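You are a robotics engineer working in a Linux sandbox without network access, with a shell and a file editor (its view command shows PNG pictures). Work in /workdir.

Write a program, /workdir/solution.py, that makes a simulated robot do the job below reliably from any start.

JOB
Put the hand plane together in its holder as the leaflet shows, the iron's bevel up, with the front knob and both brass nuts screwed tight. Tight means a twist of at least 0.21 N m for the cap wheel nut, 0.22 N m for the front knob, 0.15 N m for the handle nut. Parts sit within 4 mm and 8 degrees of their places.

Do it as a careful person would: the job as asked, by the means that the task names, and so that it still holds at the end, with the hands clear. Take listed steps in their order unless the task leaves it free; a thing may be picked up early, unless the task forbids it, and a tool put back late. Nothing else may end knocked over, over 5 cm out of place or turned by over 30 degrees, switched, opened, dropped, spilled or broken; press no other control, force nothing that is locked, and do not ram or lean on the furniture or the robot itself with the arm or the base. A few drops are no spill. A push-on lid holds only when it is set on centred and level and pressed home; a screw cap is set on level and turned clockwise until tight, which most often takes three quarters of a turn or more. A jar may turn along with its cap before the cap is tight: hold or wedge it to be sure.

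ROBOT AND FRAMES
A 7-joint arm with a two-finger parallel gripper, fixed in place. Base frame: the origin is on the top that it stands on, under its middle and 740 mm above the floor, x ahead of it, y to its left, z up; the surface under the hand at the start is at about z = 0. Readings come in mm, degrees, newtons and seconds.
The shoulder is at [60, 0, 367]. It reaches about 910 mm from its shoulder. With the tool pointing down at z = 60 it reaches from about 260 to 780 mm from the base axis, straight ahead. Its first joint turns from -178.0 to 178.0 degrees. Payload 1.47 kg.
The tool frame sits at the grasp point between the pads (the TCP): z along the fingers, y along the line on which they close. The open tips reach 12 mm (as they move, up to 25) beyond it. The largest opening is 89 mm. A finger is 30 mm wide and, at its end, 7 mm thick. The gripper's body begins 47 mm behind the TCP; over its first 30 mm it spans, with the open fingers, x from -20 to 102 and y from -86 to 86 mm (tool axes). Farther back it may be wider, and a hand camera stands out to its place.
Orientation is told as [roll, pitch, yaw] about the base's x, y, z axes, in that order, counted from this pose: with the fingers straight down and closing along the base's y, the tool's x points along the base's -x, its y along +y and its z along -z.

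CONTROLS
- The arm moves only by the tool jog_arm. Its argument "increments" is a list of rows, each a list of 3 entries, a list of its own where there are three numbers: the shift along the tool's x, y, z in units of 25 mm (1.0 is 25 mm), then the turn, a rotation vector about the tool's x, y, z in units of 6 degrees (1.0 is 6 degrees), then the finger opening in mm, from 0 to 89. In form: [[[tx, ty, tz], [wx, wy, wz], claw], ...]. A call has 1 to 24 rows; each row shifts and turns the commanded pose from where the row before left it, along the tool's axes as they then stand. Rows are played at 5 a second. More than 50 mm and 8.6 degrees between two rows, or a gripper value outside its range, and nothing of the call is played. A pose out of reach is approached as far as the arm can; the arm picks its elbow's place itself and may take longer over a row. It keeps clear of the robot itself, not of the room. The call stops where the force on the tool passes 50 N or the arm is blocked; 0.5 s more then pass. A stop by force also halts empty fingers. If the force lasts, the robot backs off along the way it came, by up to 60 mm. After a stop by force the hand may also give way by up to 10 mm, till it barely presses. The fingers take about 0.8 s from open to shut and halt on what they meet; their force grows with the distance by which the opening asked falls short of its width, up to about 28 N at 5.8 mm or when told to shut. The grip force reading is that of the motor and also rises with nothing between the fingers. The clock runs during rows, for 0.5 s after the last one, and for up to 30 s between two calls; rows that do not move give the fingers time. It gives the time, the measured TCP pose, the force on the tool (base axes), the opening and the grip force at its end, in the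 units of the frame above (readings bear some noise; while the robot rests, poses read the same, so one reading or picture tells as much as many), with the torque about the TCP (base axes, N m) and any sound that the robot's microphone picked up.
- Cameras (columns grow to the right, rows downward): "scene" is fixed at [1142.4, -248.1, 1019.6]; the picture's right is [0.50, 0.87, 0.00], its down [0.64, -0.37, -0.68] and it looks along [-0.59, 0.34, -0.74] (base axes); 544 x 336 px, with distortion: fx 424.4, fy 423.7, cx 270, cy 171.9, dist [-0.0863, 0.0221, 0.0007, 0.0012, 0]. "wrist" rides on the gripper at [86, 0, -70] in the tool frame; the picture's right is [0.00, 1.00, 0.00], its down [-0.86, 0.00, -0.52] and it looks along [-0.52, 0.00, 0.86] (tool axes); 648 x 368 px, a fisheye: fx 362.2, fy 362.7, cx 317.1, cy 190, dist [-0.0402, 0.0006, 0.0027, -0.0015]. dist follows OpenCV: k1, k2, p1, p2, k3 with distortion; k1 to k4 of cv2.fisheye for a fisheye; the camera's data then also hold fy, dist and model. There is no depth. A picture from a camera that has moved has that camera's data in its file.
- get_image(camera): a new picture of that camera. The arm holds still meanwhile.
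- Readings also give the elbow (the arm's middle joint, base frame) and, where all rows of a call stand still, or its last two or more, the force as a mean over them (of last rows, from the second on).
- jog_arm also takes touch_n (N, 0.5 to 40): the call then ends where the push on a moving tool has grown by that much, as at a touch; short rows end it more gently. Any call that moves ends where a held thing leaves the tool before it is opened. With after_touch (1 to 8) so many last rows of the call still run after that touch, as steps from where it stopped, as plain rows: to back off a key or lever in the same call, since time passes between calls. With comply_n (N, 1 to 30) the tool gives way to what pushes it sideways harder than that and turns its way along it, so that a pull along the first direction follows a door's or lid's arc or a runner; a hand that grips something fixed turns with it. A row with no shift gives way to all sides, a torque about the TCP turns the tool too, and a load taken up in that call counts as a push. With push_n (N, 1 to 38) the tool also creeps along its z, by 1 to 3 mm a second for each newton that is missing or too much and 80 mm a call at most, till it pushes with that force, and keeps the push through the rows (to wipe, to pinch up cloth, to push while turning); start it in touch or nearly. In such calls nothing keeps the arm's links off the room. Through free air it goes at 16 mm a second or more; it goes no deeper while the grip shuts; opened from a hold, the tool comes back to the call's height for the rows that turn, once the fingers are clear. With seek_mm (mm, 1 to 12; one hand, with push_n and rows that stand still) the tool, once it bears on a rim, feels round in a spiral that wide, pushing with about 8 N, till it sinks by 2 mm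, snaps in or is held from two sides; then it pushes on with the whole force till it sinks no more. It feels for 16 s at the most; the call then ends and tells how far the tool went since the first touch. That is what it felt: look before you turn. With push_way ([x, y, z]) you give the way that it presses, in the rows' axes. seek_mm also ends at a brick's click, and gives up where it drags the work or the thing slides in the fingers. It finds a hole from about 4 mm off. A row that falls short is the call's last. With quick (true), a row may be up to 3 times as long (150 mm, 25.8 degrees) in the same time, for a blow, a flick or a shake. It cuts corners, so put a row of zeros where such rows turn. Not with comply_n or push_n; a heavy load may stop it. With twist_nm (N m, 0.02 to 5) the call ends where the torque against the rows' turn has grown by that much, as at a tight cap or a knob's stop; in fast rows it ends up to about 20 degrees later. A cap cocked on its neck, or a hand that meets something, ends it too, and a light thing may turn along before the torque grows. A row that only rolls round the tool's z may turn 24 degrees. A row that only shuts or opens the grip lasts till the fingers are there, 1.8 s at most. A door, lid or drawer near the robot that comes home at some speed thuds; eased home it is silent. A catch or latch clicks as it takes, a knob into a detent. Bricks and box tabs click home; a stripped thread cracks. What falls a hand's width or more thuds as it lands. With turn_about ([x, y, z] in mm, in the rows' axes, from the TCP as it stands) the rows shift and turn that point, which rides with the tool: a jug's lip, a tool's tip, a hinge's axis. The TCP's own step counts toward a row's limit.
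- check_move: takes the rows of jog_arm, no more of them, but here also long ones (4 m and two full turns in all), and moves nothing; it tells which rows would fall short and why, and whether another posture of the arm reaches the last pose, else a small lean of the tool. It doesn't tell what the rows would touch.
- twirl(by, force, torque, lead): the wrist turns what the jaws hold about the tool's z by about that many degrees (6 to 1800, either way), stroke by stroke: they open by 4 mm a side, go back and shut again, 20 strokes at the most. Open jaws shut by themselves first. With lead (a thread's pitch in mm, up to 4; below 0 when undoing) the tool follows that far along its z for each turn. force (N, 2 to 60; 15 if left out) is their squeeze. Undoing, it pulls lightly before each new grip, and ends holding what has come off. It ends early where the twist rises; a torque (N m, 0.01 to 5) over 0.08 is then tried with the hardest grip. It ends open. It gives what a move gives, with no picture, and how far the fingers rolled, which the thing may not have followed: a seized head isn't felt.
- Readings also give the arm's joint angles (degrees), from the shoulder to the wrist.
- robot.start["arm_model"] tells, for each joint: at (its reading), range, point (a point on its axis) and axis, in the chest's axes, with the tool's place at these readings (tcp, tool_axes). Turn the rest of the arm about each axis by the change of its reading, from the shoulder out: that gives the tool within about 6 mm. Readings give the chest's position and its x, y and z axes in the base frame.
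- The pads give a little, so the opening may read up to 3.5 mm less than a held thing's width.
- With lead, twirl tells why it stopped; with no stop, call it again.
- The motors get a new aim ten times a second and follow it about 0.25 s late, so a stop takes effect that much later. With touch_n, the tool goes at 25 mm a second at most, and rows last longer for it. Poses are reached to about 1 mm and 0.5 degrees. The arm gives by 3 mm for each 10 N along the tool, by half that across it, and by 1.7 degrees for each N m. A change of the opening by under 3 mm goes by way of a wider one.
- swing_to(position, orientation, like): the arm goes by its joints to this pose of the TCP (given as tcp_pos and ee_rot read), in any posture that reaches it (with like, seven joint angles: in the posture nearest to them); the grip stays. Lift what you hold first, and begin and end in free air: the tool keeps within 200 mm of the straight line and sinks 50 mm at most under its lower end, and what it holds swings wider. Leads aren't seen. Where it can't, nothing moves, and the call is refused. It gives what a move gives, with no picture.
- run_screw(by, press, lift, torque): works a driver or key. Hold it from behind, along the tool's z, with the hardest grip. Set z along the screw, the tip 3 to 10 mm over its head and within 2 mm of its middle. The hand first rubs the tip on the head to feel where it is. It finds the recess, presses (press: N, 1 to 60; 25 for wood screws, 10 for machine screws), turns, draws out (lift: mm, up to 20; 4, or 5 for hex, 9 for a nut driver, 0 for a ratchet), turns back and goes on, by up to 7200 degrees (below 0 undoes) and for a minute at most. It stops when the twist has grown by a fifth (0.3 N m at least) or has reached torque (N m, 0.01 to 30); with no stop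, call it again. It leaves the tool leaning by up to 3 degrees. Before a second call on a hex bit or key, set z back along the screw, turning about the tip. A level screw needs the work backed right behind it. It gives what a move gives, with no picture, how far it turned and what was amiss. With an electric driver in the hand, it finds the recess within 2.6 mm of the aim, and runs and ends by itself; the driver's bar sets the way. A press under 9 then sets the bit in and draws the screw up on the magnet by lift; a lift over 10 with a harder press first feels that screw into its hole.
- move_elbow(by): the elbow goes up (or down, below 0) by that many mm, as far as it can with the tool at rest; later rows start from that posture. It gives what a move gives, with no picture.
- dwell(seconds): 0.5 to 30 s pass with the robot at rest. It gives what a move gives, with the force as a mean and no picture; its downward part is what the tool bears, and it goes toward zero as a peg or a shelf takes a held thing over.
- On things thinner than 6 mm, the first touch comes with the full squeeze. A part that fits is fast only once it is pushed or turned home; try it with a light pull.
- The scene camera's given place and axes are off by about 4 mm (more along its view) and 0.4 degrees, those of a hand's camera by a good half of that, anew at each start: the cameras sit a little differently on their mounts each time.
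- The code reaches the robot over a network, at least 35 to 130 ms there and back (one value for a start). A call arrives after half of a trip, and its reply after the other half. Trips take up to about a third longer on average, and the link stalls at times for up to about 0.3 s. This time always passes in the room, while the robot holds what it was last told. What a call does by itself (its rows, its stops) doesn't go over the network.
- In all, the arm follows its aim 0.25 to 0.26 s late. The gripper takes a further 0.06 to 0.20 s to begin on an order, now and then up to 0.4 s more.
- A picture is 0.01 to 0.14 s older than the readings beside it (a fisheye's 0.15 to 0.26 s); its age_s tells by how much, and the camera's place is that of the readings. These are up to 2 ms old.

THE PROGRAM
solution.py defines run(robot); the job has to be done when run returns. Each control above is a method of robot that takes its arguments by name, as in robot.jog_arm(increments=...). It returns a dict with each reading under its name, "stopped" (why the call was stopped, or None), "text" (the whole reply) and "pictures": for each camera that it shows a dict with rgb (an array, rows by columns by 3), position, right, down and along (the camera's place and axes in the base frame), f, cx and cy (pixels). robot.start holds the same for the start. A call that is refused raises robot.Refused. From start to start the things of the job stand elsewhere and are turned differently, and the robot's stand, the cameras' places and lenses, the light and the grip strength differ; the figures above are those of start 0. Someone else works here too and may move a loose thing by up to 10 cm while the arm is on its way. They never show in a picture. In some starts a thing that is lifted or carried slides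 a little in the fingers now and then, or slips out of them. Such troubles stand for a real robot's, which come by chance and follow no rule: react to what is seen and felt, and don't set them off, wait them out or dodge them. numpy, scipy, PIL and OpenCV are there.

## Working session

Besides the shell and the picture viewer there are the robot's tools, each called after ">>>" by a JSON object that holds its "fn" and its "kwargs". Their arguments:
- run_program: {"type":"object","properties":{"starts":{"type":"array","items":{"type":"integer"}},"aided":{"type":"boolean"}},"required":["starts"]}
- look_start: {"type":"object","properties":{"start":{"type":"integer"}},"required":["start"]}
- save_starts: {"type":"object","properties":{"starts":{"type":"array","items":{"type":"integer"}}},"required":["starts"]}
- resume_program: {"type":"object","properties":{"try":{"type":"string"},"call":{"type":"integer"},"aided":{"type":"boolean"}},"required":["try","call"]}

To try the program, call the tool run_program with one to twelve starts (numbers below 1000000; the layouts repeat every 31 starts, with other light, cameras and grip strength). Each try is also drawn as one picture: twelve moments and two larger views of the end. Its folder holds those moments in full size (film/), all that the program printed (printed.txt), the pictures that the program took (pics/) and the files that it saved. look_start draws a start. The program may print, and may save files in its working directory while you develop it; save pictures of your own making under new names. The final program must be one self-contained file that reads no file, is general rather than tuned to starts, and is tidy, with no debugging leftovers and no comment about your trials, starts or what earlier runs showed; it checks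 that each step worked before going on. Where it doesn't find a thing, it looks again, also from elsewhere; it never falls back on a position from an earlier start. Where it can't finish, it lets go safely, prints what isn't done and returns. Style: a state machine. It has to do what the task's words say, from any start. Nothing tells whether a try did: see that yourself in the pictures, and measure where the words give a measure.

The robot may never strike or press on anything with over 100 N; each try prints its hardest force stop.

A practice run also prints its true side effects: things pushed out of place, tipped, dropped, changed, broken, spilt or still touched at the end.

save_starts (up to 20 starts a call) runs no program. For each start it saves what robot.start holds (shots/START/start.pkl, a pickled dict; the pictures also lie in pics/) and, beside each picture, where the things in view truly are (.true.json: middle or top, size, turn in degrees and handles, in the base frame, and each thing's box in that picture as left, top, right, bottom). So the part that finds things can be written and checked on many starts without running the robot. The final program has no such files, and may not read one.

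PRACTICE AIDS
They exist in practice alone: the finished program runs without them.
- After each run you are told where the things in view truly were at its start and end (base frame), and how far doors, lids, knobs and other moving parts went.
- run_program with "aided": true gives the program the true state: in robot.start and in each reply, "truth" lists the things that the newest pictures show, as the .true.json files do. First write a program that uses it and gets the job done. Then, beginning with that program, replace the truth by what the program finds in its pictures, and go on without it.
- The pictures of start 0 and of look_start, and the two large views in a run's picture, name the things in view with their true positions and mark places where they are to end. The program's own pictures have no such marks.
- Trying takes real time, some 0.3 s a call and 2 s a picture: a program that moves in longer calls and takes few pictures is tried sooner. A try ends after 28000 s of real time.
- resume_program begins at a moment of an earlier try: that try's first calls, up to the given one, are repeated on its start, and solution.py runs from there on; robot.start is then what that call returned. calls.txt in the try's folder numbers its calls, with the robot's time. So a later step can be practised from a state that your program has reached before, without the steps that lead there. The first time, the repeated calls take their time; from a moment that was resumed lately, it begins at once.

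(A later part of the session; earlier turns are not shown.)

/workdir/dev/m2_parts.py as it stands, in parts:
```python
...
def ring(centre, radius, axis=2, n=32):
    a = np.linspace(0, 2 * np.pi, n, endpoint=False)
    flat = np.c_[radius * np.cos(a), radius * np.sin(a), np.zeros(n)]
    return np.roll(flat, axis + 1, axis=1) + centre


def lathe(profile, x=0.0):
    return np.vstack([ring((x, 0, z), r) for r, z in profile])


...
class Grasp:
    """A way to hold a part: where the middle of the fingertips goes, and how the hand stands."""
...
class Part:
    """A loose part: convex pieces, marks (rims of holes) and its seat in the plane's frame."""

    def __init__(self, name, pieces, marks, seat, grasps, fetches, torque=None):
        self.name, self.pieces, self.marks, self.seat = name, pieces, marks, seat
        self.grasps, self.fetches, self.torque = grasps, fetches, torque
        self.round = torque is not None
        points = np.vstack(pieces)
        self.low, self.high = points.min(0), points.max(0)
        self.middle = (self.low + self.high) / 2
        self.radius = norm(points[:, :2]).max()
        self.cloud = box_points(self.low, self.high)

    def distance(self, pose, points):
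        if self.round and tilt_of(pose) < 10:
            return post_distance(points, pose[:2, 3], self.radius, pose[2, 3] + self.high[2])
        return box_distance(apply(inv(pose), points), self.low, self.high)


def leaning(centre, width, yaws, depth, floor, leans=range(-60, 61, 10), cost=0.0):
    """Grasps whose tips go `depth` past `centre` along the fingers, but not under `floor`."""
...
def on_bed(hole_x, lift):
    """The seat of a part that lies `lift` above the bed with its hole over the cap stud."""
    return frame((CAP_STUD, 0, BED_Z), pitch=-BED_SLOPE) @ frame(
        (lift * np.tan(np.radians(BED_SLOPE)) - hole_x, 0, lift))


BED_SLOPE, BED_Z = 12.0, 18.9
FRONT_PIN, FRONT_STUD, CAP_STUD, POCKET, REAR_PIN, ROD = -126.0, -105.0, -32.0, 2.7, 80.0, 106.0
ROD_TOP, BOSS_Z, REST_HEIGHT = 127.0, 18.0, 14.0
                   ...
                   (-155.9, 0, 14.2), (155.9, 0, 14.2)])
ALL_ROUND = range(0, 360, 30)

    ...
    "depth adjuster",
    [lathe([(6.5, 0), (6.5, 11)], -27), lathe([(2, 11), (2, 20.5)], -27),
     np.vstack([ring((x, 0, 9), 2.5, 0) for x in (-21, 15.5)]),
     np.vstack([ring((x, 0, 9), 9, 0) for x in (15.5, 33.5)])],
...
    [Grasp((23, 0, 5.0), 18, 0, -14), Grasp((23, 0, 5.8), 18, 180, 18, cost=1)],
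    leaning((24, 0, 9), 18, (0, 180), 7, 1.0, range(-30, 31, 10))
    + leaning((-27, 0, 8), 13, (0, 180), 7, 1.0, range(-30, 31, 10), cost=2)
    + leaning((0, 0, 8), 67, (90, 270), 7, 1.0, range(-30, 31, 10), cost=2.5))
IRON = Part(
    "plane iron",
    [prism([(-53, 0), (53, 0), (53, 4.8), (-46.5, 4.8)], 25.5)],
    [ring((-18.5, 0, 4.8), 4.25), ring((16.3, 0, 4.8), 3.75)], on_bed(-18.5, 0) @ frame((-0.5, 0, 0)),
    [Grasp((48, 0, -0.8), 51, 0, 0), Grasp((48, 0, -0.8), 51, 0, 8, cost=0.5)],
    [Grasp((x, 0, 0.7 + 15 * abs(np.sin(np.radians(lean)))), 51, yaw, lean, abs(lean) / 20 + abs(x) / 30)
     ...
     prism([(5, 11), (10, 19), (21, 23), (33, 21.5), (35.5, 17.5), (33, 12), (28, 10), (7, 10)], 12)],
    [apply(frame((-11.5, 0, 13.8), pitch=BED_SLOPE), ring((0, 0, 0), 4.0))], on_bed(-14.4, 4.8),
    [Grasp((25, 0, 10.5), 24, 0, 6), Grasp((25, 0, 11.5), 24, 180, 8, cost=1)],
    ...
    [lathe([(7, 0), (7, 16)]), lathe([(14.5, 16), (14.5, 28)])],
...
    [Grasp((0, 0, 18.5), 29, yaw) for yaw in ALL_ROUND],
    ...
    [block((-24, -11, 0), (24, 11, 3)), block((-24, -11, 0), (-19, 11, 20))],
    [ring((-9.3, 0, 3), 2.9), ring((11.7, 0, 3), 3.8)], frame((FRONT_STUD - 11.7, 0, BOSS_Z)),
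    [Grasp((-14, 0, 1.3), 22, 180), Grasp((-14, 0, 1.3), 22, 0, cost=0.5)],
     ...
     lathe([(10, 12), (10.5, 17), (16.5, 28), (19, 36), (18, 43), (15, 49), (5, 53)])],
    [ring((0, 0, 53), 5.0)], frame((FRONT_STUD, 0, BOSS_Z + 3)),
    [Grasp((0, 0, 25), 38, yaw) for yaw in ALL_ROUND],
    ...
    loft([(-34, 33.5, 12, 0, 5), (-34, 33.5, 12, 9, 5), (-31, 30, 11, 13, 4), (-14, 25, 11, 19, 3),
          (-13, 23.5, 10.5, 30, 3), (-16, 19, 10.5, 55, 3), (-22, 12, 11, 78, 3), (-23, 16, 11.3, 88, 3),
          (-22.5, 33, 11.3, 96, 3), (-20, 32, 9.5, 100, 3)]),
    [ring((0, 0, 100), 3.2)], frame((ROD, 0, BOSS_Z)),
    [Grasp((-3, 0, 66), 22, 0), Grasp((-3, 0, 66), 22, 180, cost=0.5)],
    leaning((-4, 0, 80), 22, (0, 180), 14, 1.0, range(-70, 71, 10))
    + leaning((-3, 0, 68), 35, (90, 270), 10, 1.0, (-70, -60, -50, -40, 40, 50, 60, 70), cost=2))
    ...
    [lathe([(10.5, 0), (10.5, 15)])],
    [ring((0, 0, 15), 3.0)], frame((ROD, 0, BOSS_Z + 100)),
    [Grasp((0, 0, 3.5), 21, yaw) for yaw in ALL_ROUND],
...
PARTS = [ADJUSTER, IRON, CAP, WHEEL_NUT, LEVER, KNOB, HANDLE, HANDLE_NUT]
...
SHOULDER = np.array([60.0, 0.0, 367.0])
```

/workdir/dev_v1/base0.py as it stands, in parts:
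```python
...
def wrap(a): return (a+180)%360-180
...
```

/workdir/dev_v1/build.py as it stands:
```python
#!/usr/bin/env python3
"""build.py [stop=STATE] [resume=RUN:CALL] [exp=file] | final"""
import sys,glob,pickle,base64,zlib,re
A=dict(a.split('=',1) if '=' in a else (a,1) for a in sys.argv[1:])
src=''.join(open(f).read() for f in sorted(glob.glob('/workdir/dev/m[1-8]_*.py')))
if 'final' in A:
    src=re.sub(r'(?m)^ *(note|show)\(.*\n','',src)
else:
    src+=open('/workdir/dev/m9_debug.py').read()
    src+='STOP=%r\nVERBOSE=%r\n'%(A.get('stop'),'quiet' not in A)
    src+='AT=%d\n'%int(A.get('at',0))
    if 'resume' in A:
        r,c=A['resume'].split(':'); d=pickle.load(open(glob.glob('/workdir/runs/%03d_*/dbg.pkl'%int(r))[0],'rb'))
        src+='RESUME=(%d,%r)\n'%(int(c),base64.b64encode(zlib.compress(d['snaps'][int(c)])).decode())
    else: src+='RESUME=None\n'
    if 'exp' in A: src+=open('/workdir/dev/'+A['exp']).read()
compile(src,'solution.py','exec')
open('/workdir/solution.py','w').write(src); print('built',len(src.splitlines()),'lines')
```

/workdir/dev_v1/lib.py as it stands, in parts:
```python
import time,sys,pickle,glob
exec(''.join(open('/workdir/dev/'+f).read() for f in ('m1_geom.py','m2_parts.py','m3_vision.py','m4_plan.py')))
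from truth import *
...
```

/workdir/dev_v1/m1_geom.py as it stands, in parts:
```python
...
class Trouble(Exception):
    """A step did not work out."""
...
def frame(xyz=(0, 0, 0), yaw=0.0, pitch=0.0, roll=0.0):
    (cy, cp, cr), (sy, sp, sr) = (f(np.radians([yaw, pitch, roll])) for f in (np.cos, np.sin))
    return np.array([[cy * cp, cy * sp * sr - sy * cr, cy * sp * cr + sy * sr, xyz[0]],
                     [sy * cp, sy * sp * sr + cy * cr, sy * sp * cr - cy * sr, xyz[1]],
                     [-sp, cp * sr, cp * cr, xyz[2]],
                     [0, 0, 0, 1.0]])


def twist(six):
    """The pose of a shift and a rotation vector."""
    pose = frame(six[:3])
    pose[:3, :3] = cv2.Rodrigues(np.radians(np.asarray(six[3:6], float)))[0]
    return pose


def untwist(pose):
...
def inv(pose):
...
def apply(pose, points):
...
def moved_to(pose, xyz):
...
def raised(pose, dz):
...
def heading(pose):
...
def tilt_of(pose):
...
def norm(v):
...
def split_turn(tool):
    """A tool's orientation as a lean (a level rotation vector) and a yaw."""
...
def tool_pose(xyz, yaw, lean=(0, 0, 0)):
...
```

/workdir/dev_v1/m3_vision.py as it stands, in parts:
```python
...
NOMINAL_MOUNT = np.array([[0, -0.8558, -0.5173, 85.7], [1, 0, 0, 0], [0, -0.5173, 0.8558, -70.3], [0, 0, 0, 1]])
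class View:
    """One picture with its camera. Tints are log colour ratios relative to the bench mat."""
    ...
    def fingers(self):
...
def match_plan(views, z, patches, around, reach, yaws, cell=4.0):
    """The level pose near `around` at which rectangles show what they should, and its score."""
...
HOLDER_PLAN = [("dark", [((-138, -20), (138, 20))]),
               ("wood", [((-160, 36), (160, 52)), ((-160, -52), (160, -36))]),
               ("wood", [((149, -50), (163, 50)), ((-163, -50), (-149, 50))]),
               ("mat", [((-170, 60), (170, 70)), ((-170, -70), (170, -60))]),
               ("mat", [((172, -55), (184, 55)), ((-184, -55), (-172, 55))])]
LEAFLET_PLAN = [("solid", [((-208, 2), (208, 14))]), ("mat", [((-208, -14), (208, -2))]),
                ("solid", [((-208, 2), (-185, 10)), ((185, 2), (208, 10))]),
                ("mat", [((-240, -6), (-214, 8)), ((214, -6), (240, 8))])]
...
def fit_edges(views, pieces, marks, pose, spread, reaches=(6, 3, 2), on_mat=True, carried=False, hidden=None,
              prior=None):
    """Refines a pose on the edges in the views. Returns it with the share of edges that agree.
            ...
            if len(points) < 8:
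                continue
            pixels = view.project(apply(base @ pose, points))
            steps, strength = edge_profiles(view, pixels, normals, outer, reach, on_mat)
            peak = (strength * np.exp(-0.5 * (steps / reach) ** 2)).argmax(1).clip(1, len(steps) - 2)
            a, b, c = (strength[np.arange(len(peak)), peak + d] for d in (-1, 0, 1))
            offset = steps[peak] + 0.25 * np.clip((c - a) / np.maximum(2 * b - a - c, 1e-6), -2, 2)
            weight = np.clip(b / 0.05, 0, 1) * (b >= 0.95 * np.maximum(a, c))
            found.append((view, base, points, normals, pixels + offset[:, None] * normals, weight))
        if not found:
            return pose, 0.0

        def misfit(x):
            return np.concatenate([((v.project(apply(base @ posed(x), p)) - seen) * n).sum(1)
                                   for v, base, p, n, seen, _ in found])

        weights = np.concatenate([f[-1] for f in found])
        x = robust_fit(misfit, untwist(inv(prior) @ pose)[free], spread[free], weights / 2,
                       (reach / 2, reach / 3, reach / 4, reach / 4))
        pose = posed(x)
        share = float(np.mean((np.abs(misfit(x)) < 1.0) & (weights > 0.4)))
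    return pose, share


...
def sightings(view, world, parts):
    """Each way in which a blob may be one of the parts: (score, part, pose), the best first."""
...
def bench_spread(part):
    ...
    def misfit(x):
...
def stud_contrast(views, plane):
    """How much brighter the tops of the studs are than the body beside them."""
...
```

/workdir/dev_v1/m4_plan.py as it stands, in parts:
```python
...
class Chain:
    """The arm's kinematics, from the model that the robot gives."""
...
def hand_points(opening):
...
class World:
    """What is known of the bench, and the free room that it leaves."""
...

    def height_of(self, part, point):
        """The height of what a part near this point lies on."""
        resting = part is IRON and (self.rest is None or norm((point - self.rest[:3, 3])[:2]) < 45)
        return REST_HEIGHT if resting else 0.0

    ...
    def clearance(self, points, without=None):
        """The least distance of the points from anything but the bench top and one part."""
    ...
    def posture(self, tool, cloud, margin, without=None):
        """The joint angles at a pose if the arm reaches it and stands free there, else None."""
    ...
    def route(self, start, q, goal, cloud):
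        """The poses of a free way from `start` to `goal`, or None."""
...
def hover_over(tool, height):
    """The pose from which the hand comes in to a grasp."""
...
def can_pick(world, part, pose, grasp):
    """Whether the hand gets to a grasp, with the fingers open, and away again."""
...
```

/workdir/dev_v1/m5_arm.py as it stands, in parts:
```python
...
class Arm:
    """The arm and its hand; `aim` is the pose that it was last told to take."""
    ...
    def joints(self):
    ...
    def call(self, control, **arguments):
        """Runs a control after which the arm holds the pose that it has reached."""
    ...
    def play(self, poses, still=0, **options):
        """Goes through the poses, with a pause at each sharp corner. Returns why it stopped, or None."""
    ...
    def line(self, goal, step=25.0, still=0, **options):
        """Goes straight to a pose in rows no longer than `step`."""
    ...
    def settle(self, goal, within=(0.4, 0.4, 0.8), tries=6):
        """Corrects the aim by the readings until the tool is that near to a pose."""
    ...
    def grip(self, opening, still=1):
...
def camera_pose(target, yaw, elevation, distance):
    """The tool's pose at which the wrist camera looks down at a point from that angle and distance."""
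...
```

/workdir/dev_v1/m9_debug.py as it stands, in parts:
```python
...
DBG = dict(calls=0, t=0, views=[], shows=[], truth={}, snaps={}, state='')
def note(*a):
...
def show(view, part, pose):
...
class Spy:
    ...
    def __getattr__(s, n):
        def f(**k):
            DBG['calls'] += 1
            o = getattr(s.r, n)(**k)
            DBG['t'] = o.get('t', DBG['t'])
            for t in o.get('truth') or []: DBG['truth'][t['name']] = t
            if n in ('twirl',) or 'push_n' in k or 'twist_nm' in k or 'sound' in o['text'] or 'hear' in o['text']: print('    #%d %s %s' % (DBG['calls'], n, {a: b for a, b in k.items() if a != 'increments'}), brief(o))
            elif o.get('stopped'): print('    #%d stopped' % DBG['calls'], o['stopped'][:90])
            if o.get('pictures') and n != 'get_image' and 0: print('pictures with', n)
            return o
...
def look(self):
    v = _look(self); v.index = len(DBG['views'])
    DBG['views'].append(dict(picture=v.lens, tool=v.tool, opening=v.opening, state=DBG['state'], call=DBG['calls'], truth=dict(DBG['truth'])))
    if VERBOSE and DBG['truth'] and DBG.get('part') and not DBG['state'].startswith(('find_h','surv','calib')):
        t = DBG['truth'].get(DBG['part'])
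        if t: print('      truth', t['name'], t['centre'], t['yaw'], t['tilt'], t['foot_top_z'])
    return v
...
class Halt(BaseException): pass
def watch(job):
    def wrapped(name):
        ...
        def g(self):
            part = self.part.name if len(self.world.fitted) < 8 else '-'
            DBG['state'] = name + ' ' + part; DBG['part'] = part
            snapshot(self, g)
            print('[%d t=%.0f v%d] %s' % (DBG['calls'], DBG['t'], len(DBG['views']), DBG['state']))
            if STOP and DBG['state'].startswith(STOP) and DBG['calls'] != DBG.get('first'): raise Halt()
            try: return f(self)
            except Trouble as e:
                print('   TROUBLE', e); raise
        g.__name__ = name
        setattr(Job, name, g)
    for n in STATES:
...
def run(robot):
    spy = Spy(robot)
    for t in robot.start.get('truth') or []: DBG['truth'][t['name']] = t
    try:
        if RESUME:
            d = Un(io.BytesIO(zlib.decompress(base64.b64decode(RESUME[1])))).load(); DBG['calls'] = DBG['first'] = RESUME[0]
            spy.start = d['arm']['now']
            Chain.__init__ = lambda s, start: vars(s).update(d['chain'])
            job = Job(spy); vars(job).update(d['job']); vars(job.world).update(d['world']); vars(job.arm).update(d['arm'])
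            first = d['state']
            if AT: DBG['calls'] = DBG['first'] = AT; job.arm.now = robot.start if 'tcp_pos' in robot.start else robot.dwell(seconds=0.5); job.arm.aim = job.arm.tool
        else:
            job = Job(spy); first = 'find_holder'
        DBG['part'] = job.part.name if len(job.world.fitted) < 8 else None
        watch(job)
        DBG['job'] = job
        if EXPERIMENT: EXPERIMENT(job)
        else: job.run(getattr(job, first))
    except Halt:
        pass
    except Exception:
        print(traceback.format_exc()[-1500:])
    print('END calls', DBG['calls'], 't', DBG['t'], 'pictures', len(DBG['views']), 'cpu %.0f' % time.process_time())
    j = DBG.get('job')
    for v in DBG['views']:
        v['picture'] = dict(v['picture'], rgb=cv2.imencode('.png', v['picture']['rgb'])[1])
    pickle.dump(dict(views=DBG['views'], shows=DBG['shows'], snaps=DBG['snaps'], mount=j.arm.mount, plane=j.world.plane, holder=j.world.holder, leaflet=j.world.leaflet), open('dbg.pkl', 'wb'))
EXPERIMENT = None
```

View /workdir/pics/o.png

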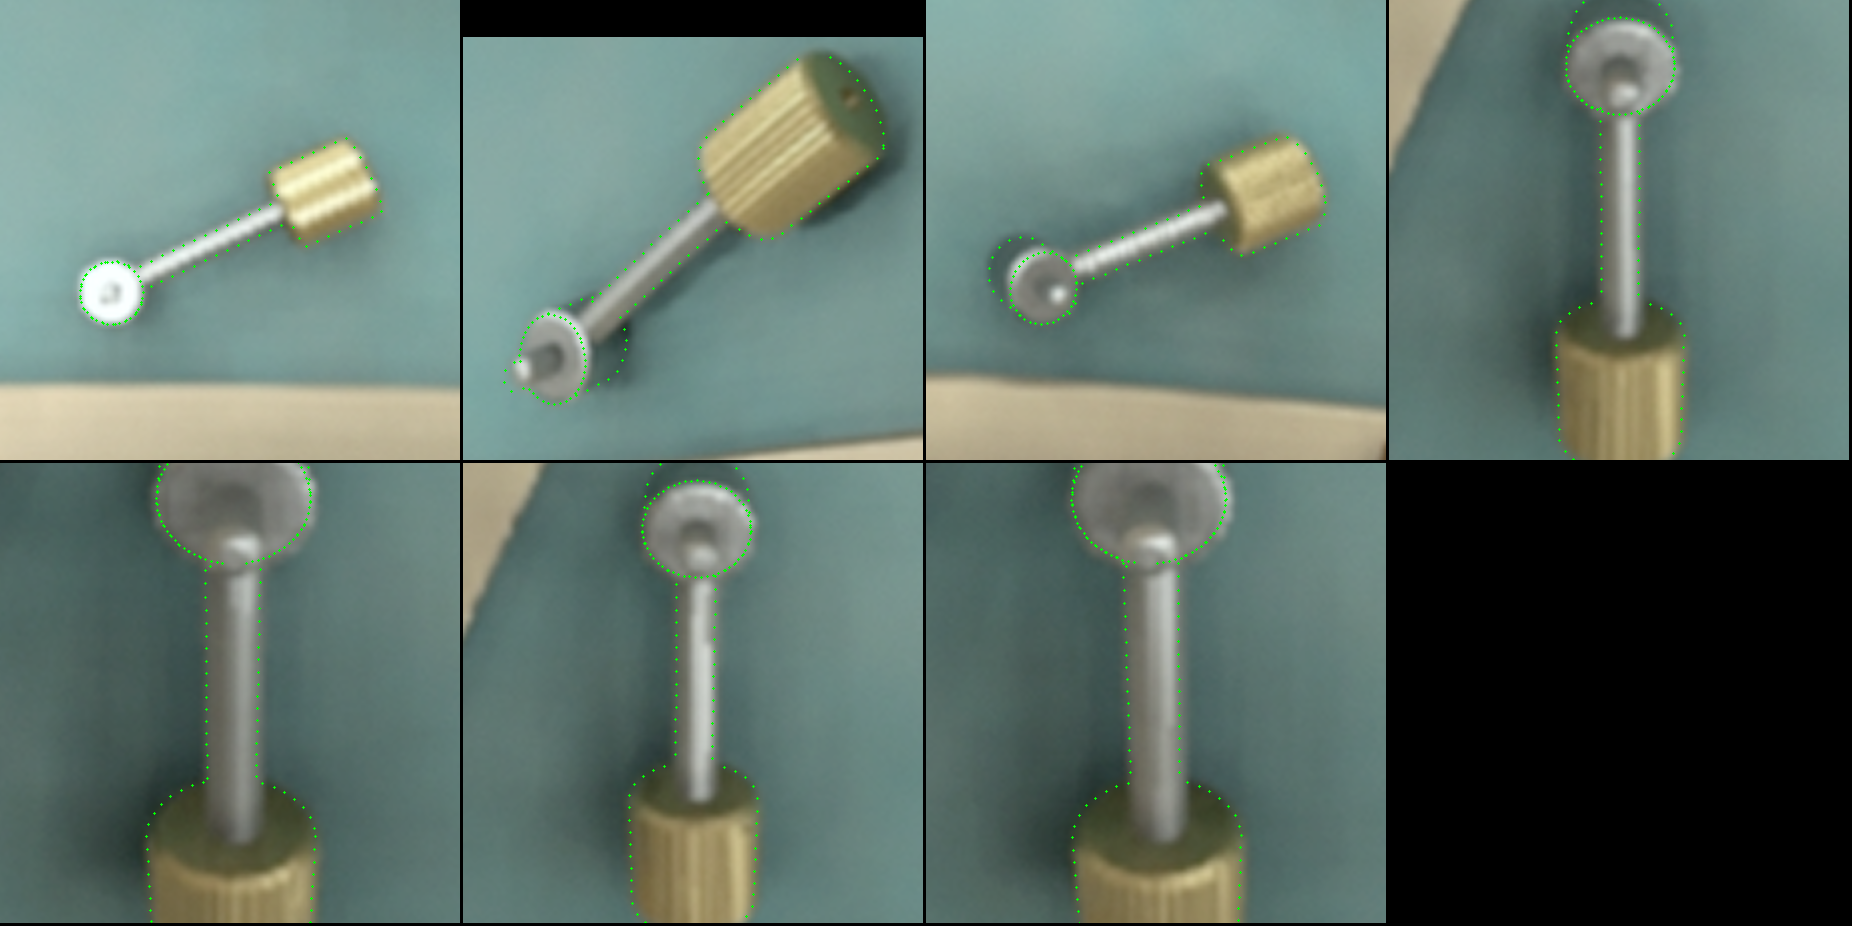

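```bash
cd /workdir/dev; python3 - <<'EOF'
s=open('m2_parts.py').read()
s=s.replace("-105.0, -32.0, 2.7, 80.0","-105.0, -32.0, 2.0, 80.0")
s=s.replace('''[lathe([(6.5, 0), (6.5, 11)], -27), lathe([(2, 11), (2, 20.5)], -27),
     np.vstack([ring((x, 0, 9), 2.5, 0) for x in (-21, 15.5)]),
     np.vstack([ring((x, 0, 9), 9, 0) for x in (15.5, 33.5)])],
    [ring((-27, 0, 11), 6.5)], frame((POCKET + 27, 0, 12)),''','''[lathe([(6.8, 0), (6.8, 11)], -26.4), lathe([(2, 11), (2, 20.5)], -26.4),
     np.vstack([ring((x, 0, 9), 2.5, 0) for x in (-21, 15.2)]),
     np.vstack([ring((x, 0, 9), 9, 0) for x in (15.2, 33)])],
    [ring((-26.4, 0, 11), 6.8)], frame((POCKET + 26.4, 0, 12)), 15,''')
s=s.replace("leaning((-27, 0, 8), 13,","leaning((-26.4, 0, 8), 14,")
s=s.replace("on_bed(-18.5, 0) @ frame((-0.5, 0, 0)),","on_bed(-18.5, 0), 32,")
s=s.replace("on_bed(-14.4, 4.8),","on_bed(-14.4, 4.8), 27,")
s=s.replace("[ring((0, 0, 28), 3.15)], frame((CAP_STUD, 0, 38.7)),","[ring((0, 0, 28), 3.15), ring((0, 0, 28), 14.3)], frame((CAP_STUD, 0, 38.7)), 11,")
s=s.replace("frame((FRONT_STUD - 11.7, 0, BOSS_Z)),","frame((FRONT_STUD - 11.7, 0, BOSS_Z)), 17,")
s=s.replace("frame((FRONT_STUD, 0, BOSS_Z + 3)),","frame((FRONT_STUD, 0, BOSS_Z + 3)), 14,")
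s=s.replace('''(-22, 12, 11, 78, 3), (-23, 16, 11.3, 88, 3),
          (-22.5, 33, 11.3, 96, 3), (-20, 32, 9.5, 100, 3)]),
    [ring((0, 0, 100), 3.2)], frame((ROD, 0, BOSS_Z)),
    [Grasp((-3, 0, 66), 22, 0), Grasp((-3, 0, 66), 22, 180, cost=0.5)],
    leaning((-4, 0, 80), 22,''','''(-22, 12, 11.7, 78, 3), (-23, 16, 12, 88, 3),
          (-22.5, 33, 11.7, 96, 3), (-20, 32, 9.5, 100, 3)]),
    [ring((0, 0, 100), 3.2)], frame((ROD, 0, BOSS_Z)), 109,
    [Grasp((-3, 0, 66), 24, 0), Grasp((-3, 0, 66), 24, 180, cost=0.5)],
    leaning((-4, 0, 80), 24,''')
s=s.replace("[ring((0, 0, 15), 3.0)], frame((ROD, 0, BOSS_Z + 100)),","[ring((0, 0, 15), 3.0), ring((0, 0, 15), 10.3)], frame((ROD, 0, BOSS_Z + 100)), 9,")
s=s.replace('''    """A loose part: convex pieces, marks (rims of holes) and its seat in the plane's frame."""

    def __init__(self, name, pieces, marks, seat, grasps, fetches, torque=None):
        self.name, self.pieces, self.marks, self.seat = name, pieces, marks, seat
''','''    """A loose part: convex pieces, marks (rims), its seat in the plane's frame and the height
    over the seat at which it first meets the plane. It is fitted with one of `grasps`; where
    none is in reach, one of `fetches` brings it to a better place."""

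    def __init__(self, name, pieces, marks, seat, entry, grasps, fetches, torque=None):
        self.name, self.pieces, self.marks, self.seat, self.entry = name, pieces, marks, seat, entry
''')
s=s.replace("ALL_ROUND = range(0, 360, 30)","THREAD_LENGTH, THREAD_PITCH = 6.1, 1.0\nALL_ROUND = range(0, 360, 30)")
open('m2_parts.py','w').write(s)

s=open('m3_vision.py').read()
s=s.replace("found.append((view, base, points, normals, pixels + offset[:, None] * normals, weight))","found.append((view, base, points, normals, pixels + offset[:, None] * normals, outer, weight))")
s=s.replace("for v, base, p, n, seen, _ in found])","for v, base, p, n, seen, _, _ in found])")
s=s.replace("        weights = np.concatenate([f[-1] for f in found])\n","        outer, weights = (np.concatenate([f[i] for f in found]) for i in (-2, -1))\n")
s=s.replace("        share = float(np.mean((np.abs(misfit(x)) < 1.0) & (weights > 0.4)))\n","""        agree = (np.abs(misfit(x)) < 1.0) & (weights > 0.4)
        share = float(np.mean([agree[kind].mean() for kind in (outer, ~outer) if kind.sum() >= 4]))
""")
open('m3_vision.py','w').write(s)
EOF
cat > m6_job.py <<'EOF'
# ---------------------------------------------------------------- the job

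SETBACKS_PER_PART = 6
SEARCH_OFFSETS = np.vstack([np.zeros((2, 3)), ring((0, 0, 0), 1.2, n=4), ring((0, 0, 0), 2.2, n=8)])


class Job:
    """The state machine. Each state is a method that returns the next state, or raises Trouble."""

    def __init__(self, robot):
        self.robot, self.arm, self.world = robot, Arm(robot), World(Chain(robot.start))
        self.views, self.setbacks = [], 0
        self.grasp = self.held = self.bias = self.goal = None

    @property
    def part(self):
        return PARTS[len(self.world.fitted)]

    def run(self, state):
        while state:
            try:
                state = state()
            except (Trouble, self.robot.Refused) as trouble:
                print(f"{self.part.name}: {trouble}")
                self.setbacks += 1
                state = self.recover if self.setbacks <= SETBACKS_PER_PART else None

    # -- ways and views

    def cloud(self):
        """Points on the hand and on what it holds, in the tool's frame."""
        points = hand_points(self.arm.width)
        return points if self.held is None else np.vstack([points, apply(self.held, self.part.cloud)])

    def travel(self, goal, opening=None):
        """Goes to a pose by a free way. Returns False if there is none."""
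        arm = self.arm
        if abs(arm.joints[2]) > 20 and self.world.clearance(apply(arm.tool, self.cloud())) > 10:
            arm.call("move_elbow", by=200)
        cloud = self.cloud() if opening is None else np.vstack([self.cloud(), hand_points(opening)])
        way = self.world.route(arm.tool, arm.joints, goal, cloud)
        if way is None:
            return False
        arm.aim, arm.claw = arm.tool, arm.claw if opening is None else opening
        if arm.play(way[1::2] or way, still=2):
            raise Trouble(f"the arm was stopped on its way: {arm.now['stopped']}")
        return True

    def look_at(self, target, yaws, elevations, distances):
        """A picture of a point from the first of these places that the arm gets to, in a list."""
        for distance, elevation, yaw in itertools.product(distances, elevations, yaws):
            pose = camera_pose(target, yaw, elevation, distance)
            if self.world.posture(pose, hand_points(89), 20) is not None and self.travel(pose, 89):
                return [self.arm.look()]
        return []

    def look_down(self, target, distances, turn=0):
        way = np.degrees(np.arctan2(target[1], target[0] - SHOULDER[0]))
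        return self.look_at(target, way + turn + np.array([0, 40, -40, 90, -90]), (75, 60, 90, 50), distances)

    def take_stock(self, views, least):
        """Notes where the loose parts are in these views. Returns those that were seen."""
        world, found = self.world, {}
        wanted = [part for part in PARTS if part not in world.fitted]
        seen = sorted((s for view in views for s in sightings(view, world, wanted)), key=lambda s: -s[0])
        for score, part, pose in seen:
            if (part not in found and score > (least if part is self.part else max(least, 0.7 * (part in world.loose)))
                    and all(norm((pose - other)[:2, 3]) > 22 for other in found.values())):
                found[part] = pose
        note("stock", *["%s %.2f%s" % (p.name, k, "" if p in found and found[p] is q else "-") for k, p, q in seen if k > 0.5][:14])
        world.loose.update(found)
        if IRON in found and world.rest is None:
            world.rest = raised(found[IRON], -REST_HEIGHT)
        return found

    # -- finding things

    def find_holder(self):
        arm, world = self.arm, self.world
        here = arm.tool[:3, 3]
        way = np.degrees(np.arctan2(here[1], here[0] - SHOULDER[0]))
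        arm.line(moved_to(arm.tool, (*here[:2], max(here[2], 350))), 45)
        views = [View(self.robot.get_image(camera="scene")["pictures"]["scene"])]
        for turn in (np.clip(way, -15, 30), -35, 50):
            self.travel(tool_pose(apply(frame((SHOULDER[0], 0, 0), turn), (330, 0, 380)), turn))
            views.append(arm.look())
            holder, score = match_plan(views, 12, HOLDER_PLAN, (450, 50), 420, range(0, 180, 3))
            note("holder", score)
            if score > 0.75:
                break
        else:
            raise Trouble("the holder is not to be seen")
        holder = match_plan(views, 12, HOLDER_PLAN, holder[:2, 3], 24, heading(holder) + np.arange(-4, 4.1), 2.0)[0]
        if apply(inv(holder), (0, 0, 0))[1] > 0:
            holder = holder @ frame(yaw=180)
        world.holder = world.plane = holder
        world.leaflet, score = match_plan(views, 0, LEAFLET_PLAN, apply(holder, (-30, 110, 0)), 160,
                                          heading(holder) + np.arange(-14, 15, 2))
        note("leaflet", score, untwist(inv(holder) @ world.leaflet))
        self.views = views[1:]
        return self.survey

    def survey(self):
        """Looks over the whole bench, from other sides too while a part is missing."""
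        world, views, self.views = self.world, self.views, []
        missing = set(PARTS) - set(world.fitted)
        for turn, y, distances in ((0, -90, (400, 450)), (-60, -200, (330, 400)), (60, 20, (330, 400))):
            targets = [apply(world.holder, (x, y, 0)) for x in (-290, 0, 290)]
            for target in sorted(targets, key=lambda t: norm(t - self.arm.tool[:3, 3])):
                views += self.look_down(target, distances, turn)
            if not missing - set(self.take_stock(views, 0.6)):
                break
        if self.part not in world.loose:
            raise Trouble("it is not to be seen")
        return self.calibrate if self.arm.mount is NOMINAL_MOUNT else self.approach

    def calibrate(self):
        """Measures the holder's place and the camera's seat on the hand."""
        arm, world, views = self.arm, self.world, []
        for x, turn, elevations, distances in ((0, 90, (75, 65), (310,)), (-125, 90, (60, 70), (190, 230)),
                                               (-125, 0, (65, 75), (190, 230)), (125, 0, (75, 65), (260, 290)),
                                               (125, 90, (60, 70), (260, 290)), (125, 180, (65, 75), (260, 290)),
                                               (-125, 180, (75, 65), (190, 230))):
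            yaws = heading(world.holder) + turn + np.array([0, 25, -25])
            views += self.look_at(apply(world.holder, (x, 0, 14)), yaws, elevations, distances)
        holder, mount = world.holder, arm.mount
        for reach in (10, 4, 2):
            holder, mount, count = calibrate(views, holder, mount, reach)
        note("calibrated", len(views), count, untwist(inv(NOMINAL_MOUNT) @ mount), holder[:2, 3], heading(holder))
        if count < 10:
            raise Trouble("the holder's screws are not to be seen")
        world.holder, arm.mount = holder, mount
        note("studs", stud_contrast(views, holder), stud_contrast(views, holder @ frame(yaw=180)))
        world.plane = max((holder, holder @ frame(yaw=180)), key=lambda plane: stud_contrast(views, plane))
        return self.approach

    def search(self):
        """Looks for the part round the place where it was last."""
        world = self.world
        last = world.loose.get(self.part, self.arm.tool)
        for turn in (0, 70):
            if self.part in self.take_stock(self.look_down((*last[:2, 3], 0), (300, 360, 420), turn), 0.62):
                return self.approach
        world.loose.pop(self.part, None)
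        return self.survey

    # -- taking a part

    def choose_grasp(self, pose):
        part, yaw = self.part, split_turn(self.arm.tool)[1]
        for grasps in (part.grasps, part.fetches):
            for grasp in sorted(grasps, key=lambda g: g.cost + abs(wrap(heading(pose) + g.yaw - yaw)) / 400):
                if can_pick(self.world, part, pose, grasp):
                    yield grasp

    def approach(self):
        """Goes over the part and sees how it lies."""
        arm, world, part = self.arm, self.world, self.part
        if part not in world.loose:
            return self.survey
        pose = world.loose[part]
        for grasp in itertools.islice(self.choose_grasp(pose), 8):
            if any(self.travel(hover_over(pose @ grasp.tool, h), grasp.opening) for h in (100, 70)):
                break
        else:
            raise Trouble("the hand does not get to it")
        self.grasp = grasp
        note("grasp", grasp in part.grasps, grasp.yaw, grasp.lean, np.round(grasp.tips, 1))
        view = arm.look()
        if part not in self.take_stock([view], 0.5):
            return self.search
        seen = world.loose[part] = self.locate(view, pose if part.round else world.loose[part], world.loose[part])
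        change = inv(pose) @ seen
        if norm(change[:2, 3]) > 12 or abs(heading(change)) > 12:
            return self.approach
        return self.pick

    def locate(self, view, turned_as, near):
        """The part's pose on the bench, close to a guess."""
        part = self.part
        pose, share = fit_edges([view], part.pieces, part.marks, moved_to(turned_as, near[:3, 3]), bench_spread(part),
                                (4, 3, 2))
        note("located", pose[:2, 3], heading(pose), share)
        show(view, part, pose)
        if share < 0.35:
            raise Trouble("it does not lie where it was seen")
        return pose

    def pick(self):
        arm, world, part, grasp = self.arm, self.world, self.part, self.grasp
        pose = world.loose[part]
        arm.line(hover_over(pose @ grasp.tool, 45), still=2)
        pose = world.loose[part] = self.locate(arm.look(), pose, pose)
        tool = pose @ grasp.tool
        if arm.line(hover_over(tool, 2), 8, touch_n=4):
            raise Trouble("the fingers met something on the way to it")
        arm.line(tool, still=1)
        arm.settle(tool, (0.6, 1.0, 0.5))
        arm.grip(0, 2)
        note("gripped", arm.width, arm.now["grip_force"], arm.now["contact_force"], untwist(inv(tool) @ arm.tool))
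        if abs(arm.width - grasp.width) > 3:
            arm.grip(grasp.opening)
            raise Trouble("the fingers did not close on it")
        self.held = twist(untwist(inv(arm.tool) @ pose @ grasp.tool) * (1, 0, 1, 0, 1, 0)) @ inv(grasp.tool)
        self.bias = np.eye(4)
        self.bias = inv(self.see_held()) @ self.held
        note("bias", untwist(self.bias))
        del world.loose[part]
        if arm.line(hover_over(tool, 15), 5) or arm.line(hover_over(tool, 60), 15, still=2):
            raise Trouble("it was lost in lifting")
        note("lifted", arm.width, arm.now["mean force"])
        return self.carry if grasp in part.grasps else self.put_down

    def see_held(self):
        """The part's pose in the hand, as the camera sees it."""
        part, view = self.part, self.arm.look()
        pose, share = fit_edges([view], part.pieces, part.marks, self.held @ inv(self.bias), (3, 0.3, 3, 0.3, 5, 0.3),
                                (8, 4, 3, 2), carried=True, on_mat=False)
        note("in hand", untwist(inv(self.held) @ pose @ self.bias), share, self.arm.width)
        show(view, part, view.tool @ pose)
        return pose @ self.bias

    def check_hold(self):
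        """Notes how the part has slid in the fingers. Returns whether it has."""
        if abs(self.arm.width - self.grasp.width) > 4:
            raise Trouble("it is no longer held as it was")
        seen = self.see_held()
        slid = norm(apply(seen, self.part.cloud) - apply(self.held, self.part.cloud)).max() > 1.2
        if slid:
            self.held = seen
        return slid

    def free_places(self):
        """Poses on open mat from which the part can be taken for fitting, the nearest first."""
        world, part, here = self.world, self.part, self.arm.tool @ self.held
        spots = apply(world.holder, [(x, y, 0) for x in range(-330, 331, 30) for y in range(-360, -109, 25)])
        spots = [s for s in spots if 340 < norm(s[:2] - SHOULDER[:2]) < 600
                 and world.clearance(ring(s + (0, 0, 5), part.radius)) > 35 and world.clearance(s[None]) > 35]
        for spot in sorted(spots, key=lambda s: norm(s - here[:3, 3])):
            for turn in (0, 30, -30, 60, -60, 90, -90, 135, -135):
                pose = frame(spot, heading(here) + turn)
                if any(can_pick(world, part, pose, g) for g in part.grasps[:None if part.round else 1]):
                    yield pose

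    def put_down(self):
        """Sets the part down where it can be taken afresh."""
        arm, world, part = self.arm, self.world, self.part
        for pose in itertools.islice(self.free_places(), 150):
            tool = pose @ inv(self.held)
            if (world.posture(raised(tool, 10), hand_points(self.grasp.opening), 5) is not None
                    and self.travel(raised(tool, 25))):
                break
        else:
            raise Trouble("there is no room to set it down")
        if self.check_hold():
            tool = pose @ inv(self.held)
        arm.line(raised(tool, 8), 8)
        arm.line(raised(tool, -4), 2, touch_n=3)
        note("put down", untwist(inv(pose) @ arm.tool @ self.held))
        arm.grip(self.grasp.opening, 2)
        world.loose[part], self.held = pose, None
        arm.line(hover_over(arm.tool, 70), 15)
        return self.approach

    # -- fitting a part

    def seat_tool(self):
        """The tool's pose with the held part in its seat, or on the start of its thread."""
        part, seat = self.part, self.world.plane @ self.part.seat
        if not part.round:
            return seat @ inv(self.held)
        yaw = heading(self.world.holder) + 90 - split_turn(inv(self.held))[1]
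        return frame(seat[:3, 3] + (0, 0, THREAD_LENGTH), yaw) @ inv(self.held)

    def carry(self):
        hover = raised(self.seat_tool(), self.part.entry + 10)
        while self.world.clearance(apply(hover, self.cloud())) < 10 and hover[2, 3] < 400:
            hover = raised(hover, 5)
        if not self.travel(hover):
            raise Trouble("there is no way to its seat")
        return self.insert

    def lower(self, goal):
        """Lowers the held part until it bears. Returns how far over the goal it is then."""
        arm = self.arm
        for _ in range(8):
            before = arm.tool[2, 3]
            gap = before - goal[2, 3]
            if gap > 35:
                arm.line(raised(arm.aim, 20 - gap), 4, touch_n=6)
            else:
                arm.line(raised(arm.aim, -4 - gap), 2, touch_n=4)
            gap = arm.tool[2, 3] - goal[2, 3]
            note("lowered", apply(inv(self.world.plane), arm.tool[:3, 3]) - apply(inv(self.world.plane), goal[:3, 3]), arm.now["contact_force"])
            if gap < 1.2 or before - arm.tool[2, 3] < 0.8:
                break
        return gap

    def insert(self):
        """Lowers the part into its seat; where it catches, lifts it and tries a little aside."""
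        arm, part = self.arm, self.part
        entry = part.entry - THREAD_LENGTH * part.round
        self.check_hold()
        for offset in SEARCH_OFFSETS:
            self.goal = frame(offset) @ self.seat_tool()
            start = raised(self.goal, entry + 2.5)
            arm.line(start, 8, still=1)
            arm.settle(start)
            gap = self.lower(self.goal)
            slid = self.check_hold()
            if gap < 1.5 and not slid:
                return self.tighten if part.round else self.release
            arm.line(raised(arm.tool, max(start[2, 3] - arm.tool[2, 3], 0) + 4 * slid), 5)
        raise Trouble("it does not go into its seat")

    def tighten(self):
        """Screws the part down until the twist rises, then a little harder."""
        arm, part, turned = self.arm, self.part, 0.0
        self.held, axis = None, (self.world.plane @ part.seat)[:2, 3]
        while turned < 360 * (THREAD_LENGTH / THREAD_PITCH + 2):
            stopped = arm.call("twirl", by=1800, force=15, torque=1.2 * part.torque, lead=THREAD_PITCH)
            turned += arm.now["fingers rolled"]
            arm.claw = arm.width
            sunk = min(turned / 360 * THREAD_PITCH, THREAD_LENGTH)
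            arm.settle(tool_pose((*axis, self.goal[2, 3] - sunk), split_turn(arm.tool)[1]))
            if stopped and "twist" in stopped:
                arm.call("twirl", by=40, force=15, torque=1.5 * part.torque, lead=THREAD_PITCH)
                note("turned", turned)
                return self.release
        raise Trouble("it does not get tight")

    def release(self):
        arm, world, part = self.arm, self.world, self.part
        arm.grip(max(self.grasp.width + 10, arm.width), 2)
        self.held = None
        arm.line(raised(arm.tool, 60), 12, still=2)
        view, seat = arm.look(), world.plane @ part.seat
        pose, share = fit_edges([view], part.pieces, part.marks, seat, (2, 2, 1, 1, 1, 0 if part.round else 3), (4, 3, 2), on_mat=False)
        note("seated", untwist(inv(seat) @ pose), share)
        show(view, part, pose)
        world.fitted.append(part)
        self.setbacks = 0
        return self.approach if len(world.fitted) < len(PARTS) else None

    def recover(self):
        """Gets clear, sets down what is still held, and looks for the part again."""
        arm, world = self.arm, self.world
        arm.play([], 2)
        if self.held is not None and arm.width < 3:
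            self.held = None
        arm.aim = arm.tool
        for _ in range(6):
            if world.clearance(apply(arm.tool, self.cloud())) > 15 and arm.tool[2, 3] > 70:
                break
            arm.line(raised(arm.tool, 25), 5, touch_n=10)
        if self.held is not None:
            return self.put_down
        return self.find_holder if self.arm.mount is NOMINAL_MOUNT else self.search


def run(robot):
    job = Job(robot)
    job.run(job.find_holder)
EOF
python3 - <<'EOF'
s=open('m9_debug.py').read()
s=s.replace("            DBG['calls'] += 1\n","""            DBG['calls'] += 1
            if n == 'twirl' and FAST:
                k['by'] = 100 if k['by'] > 100 else 6
                o = s.r.twirl(**k); o['stopped'] = 'twist (skipped)'; return o
""")
s=s.replace("        if t: print('      truth'","""        j = DBG.get('job')
        if t and j is not None and j.held is not None:
            P = v.tool @ j.held; c = apply(P, j.part.middle)
            print('      truth-held', np.round(np.array(t['centre']) - c, 1), 'yaw %.0f tilt %s/%.0f' % (wrap(t['yaw'] - heading(P)), t['tilt'], tilt_of(P)))
        elif t: print('      truth'""")
s=s.replace("""            except Trouble as e:
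                print('   TROUBLE', e); raise""","""            except Trouble as e:
                print('   TROUBLE', e); DBG['troubles'] = DBG.get('troubles', 0) + 1
                if DBG['troubles'] >= MAXT: raise Halt()
                raise""")
s=s.replace("print('    #%d stopped' % DBG['calls'], o['stopped'][:90])","print('    #%d stopped' % DBG['calls'], o['stopped'][:50 if 'as was asked' in o['stopped'] else 300])")
s=s.replace("    j = DBG.get('job')\n    for v in","    j = DBG.get('job')\n    print('FITTED', len(j.world.fitted), 'troubles', DBG.get('troubles', 0))\n    for v in")
open('m9_debug.py','w').write(s)
s=open('build.py').read()
s=s.replace("    src+='AT=%d","    src+='FAST=%r\\nMAXT=%d\\n'%('fast' in A,int(A.get('maxt',99)))\n    src+='AT=%d")
open('build.py','w').write(s)
s=open('m4_plan.py').read()
print(s.count('height_of'))
EOF
./build.py fast maxt=3
```

```text
1
built 1410 lines
```

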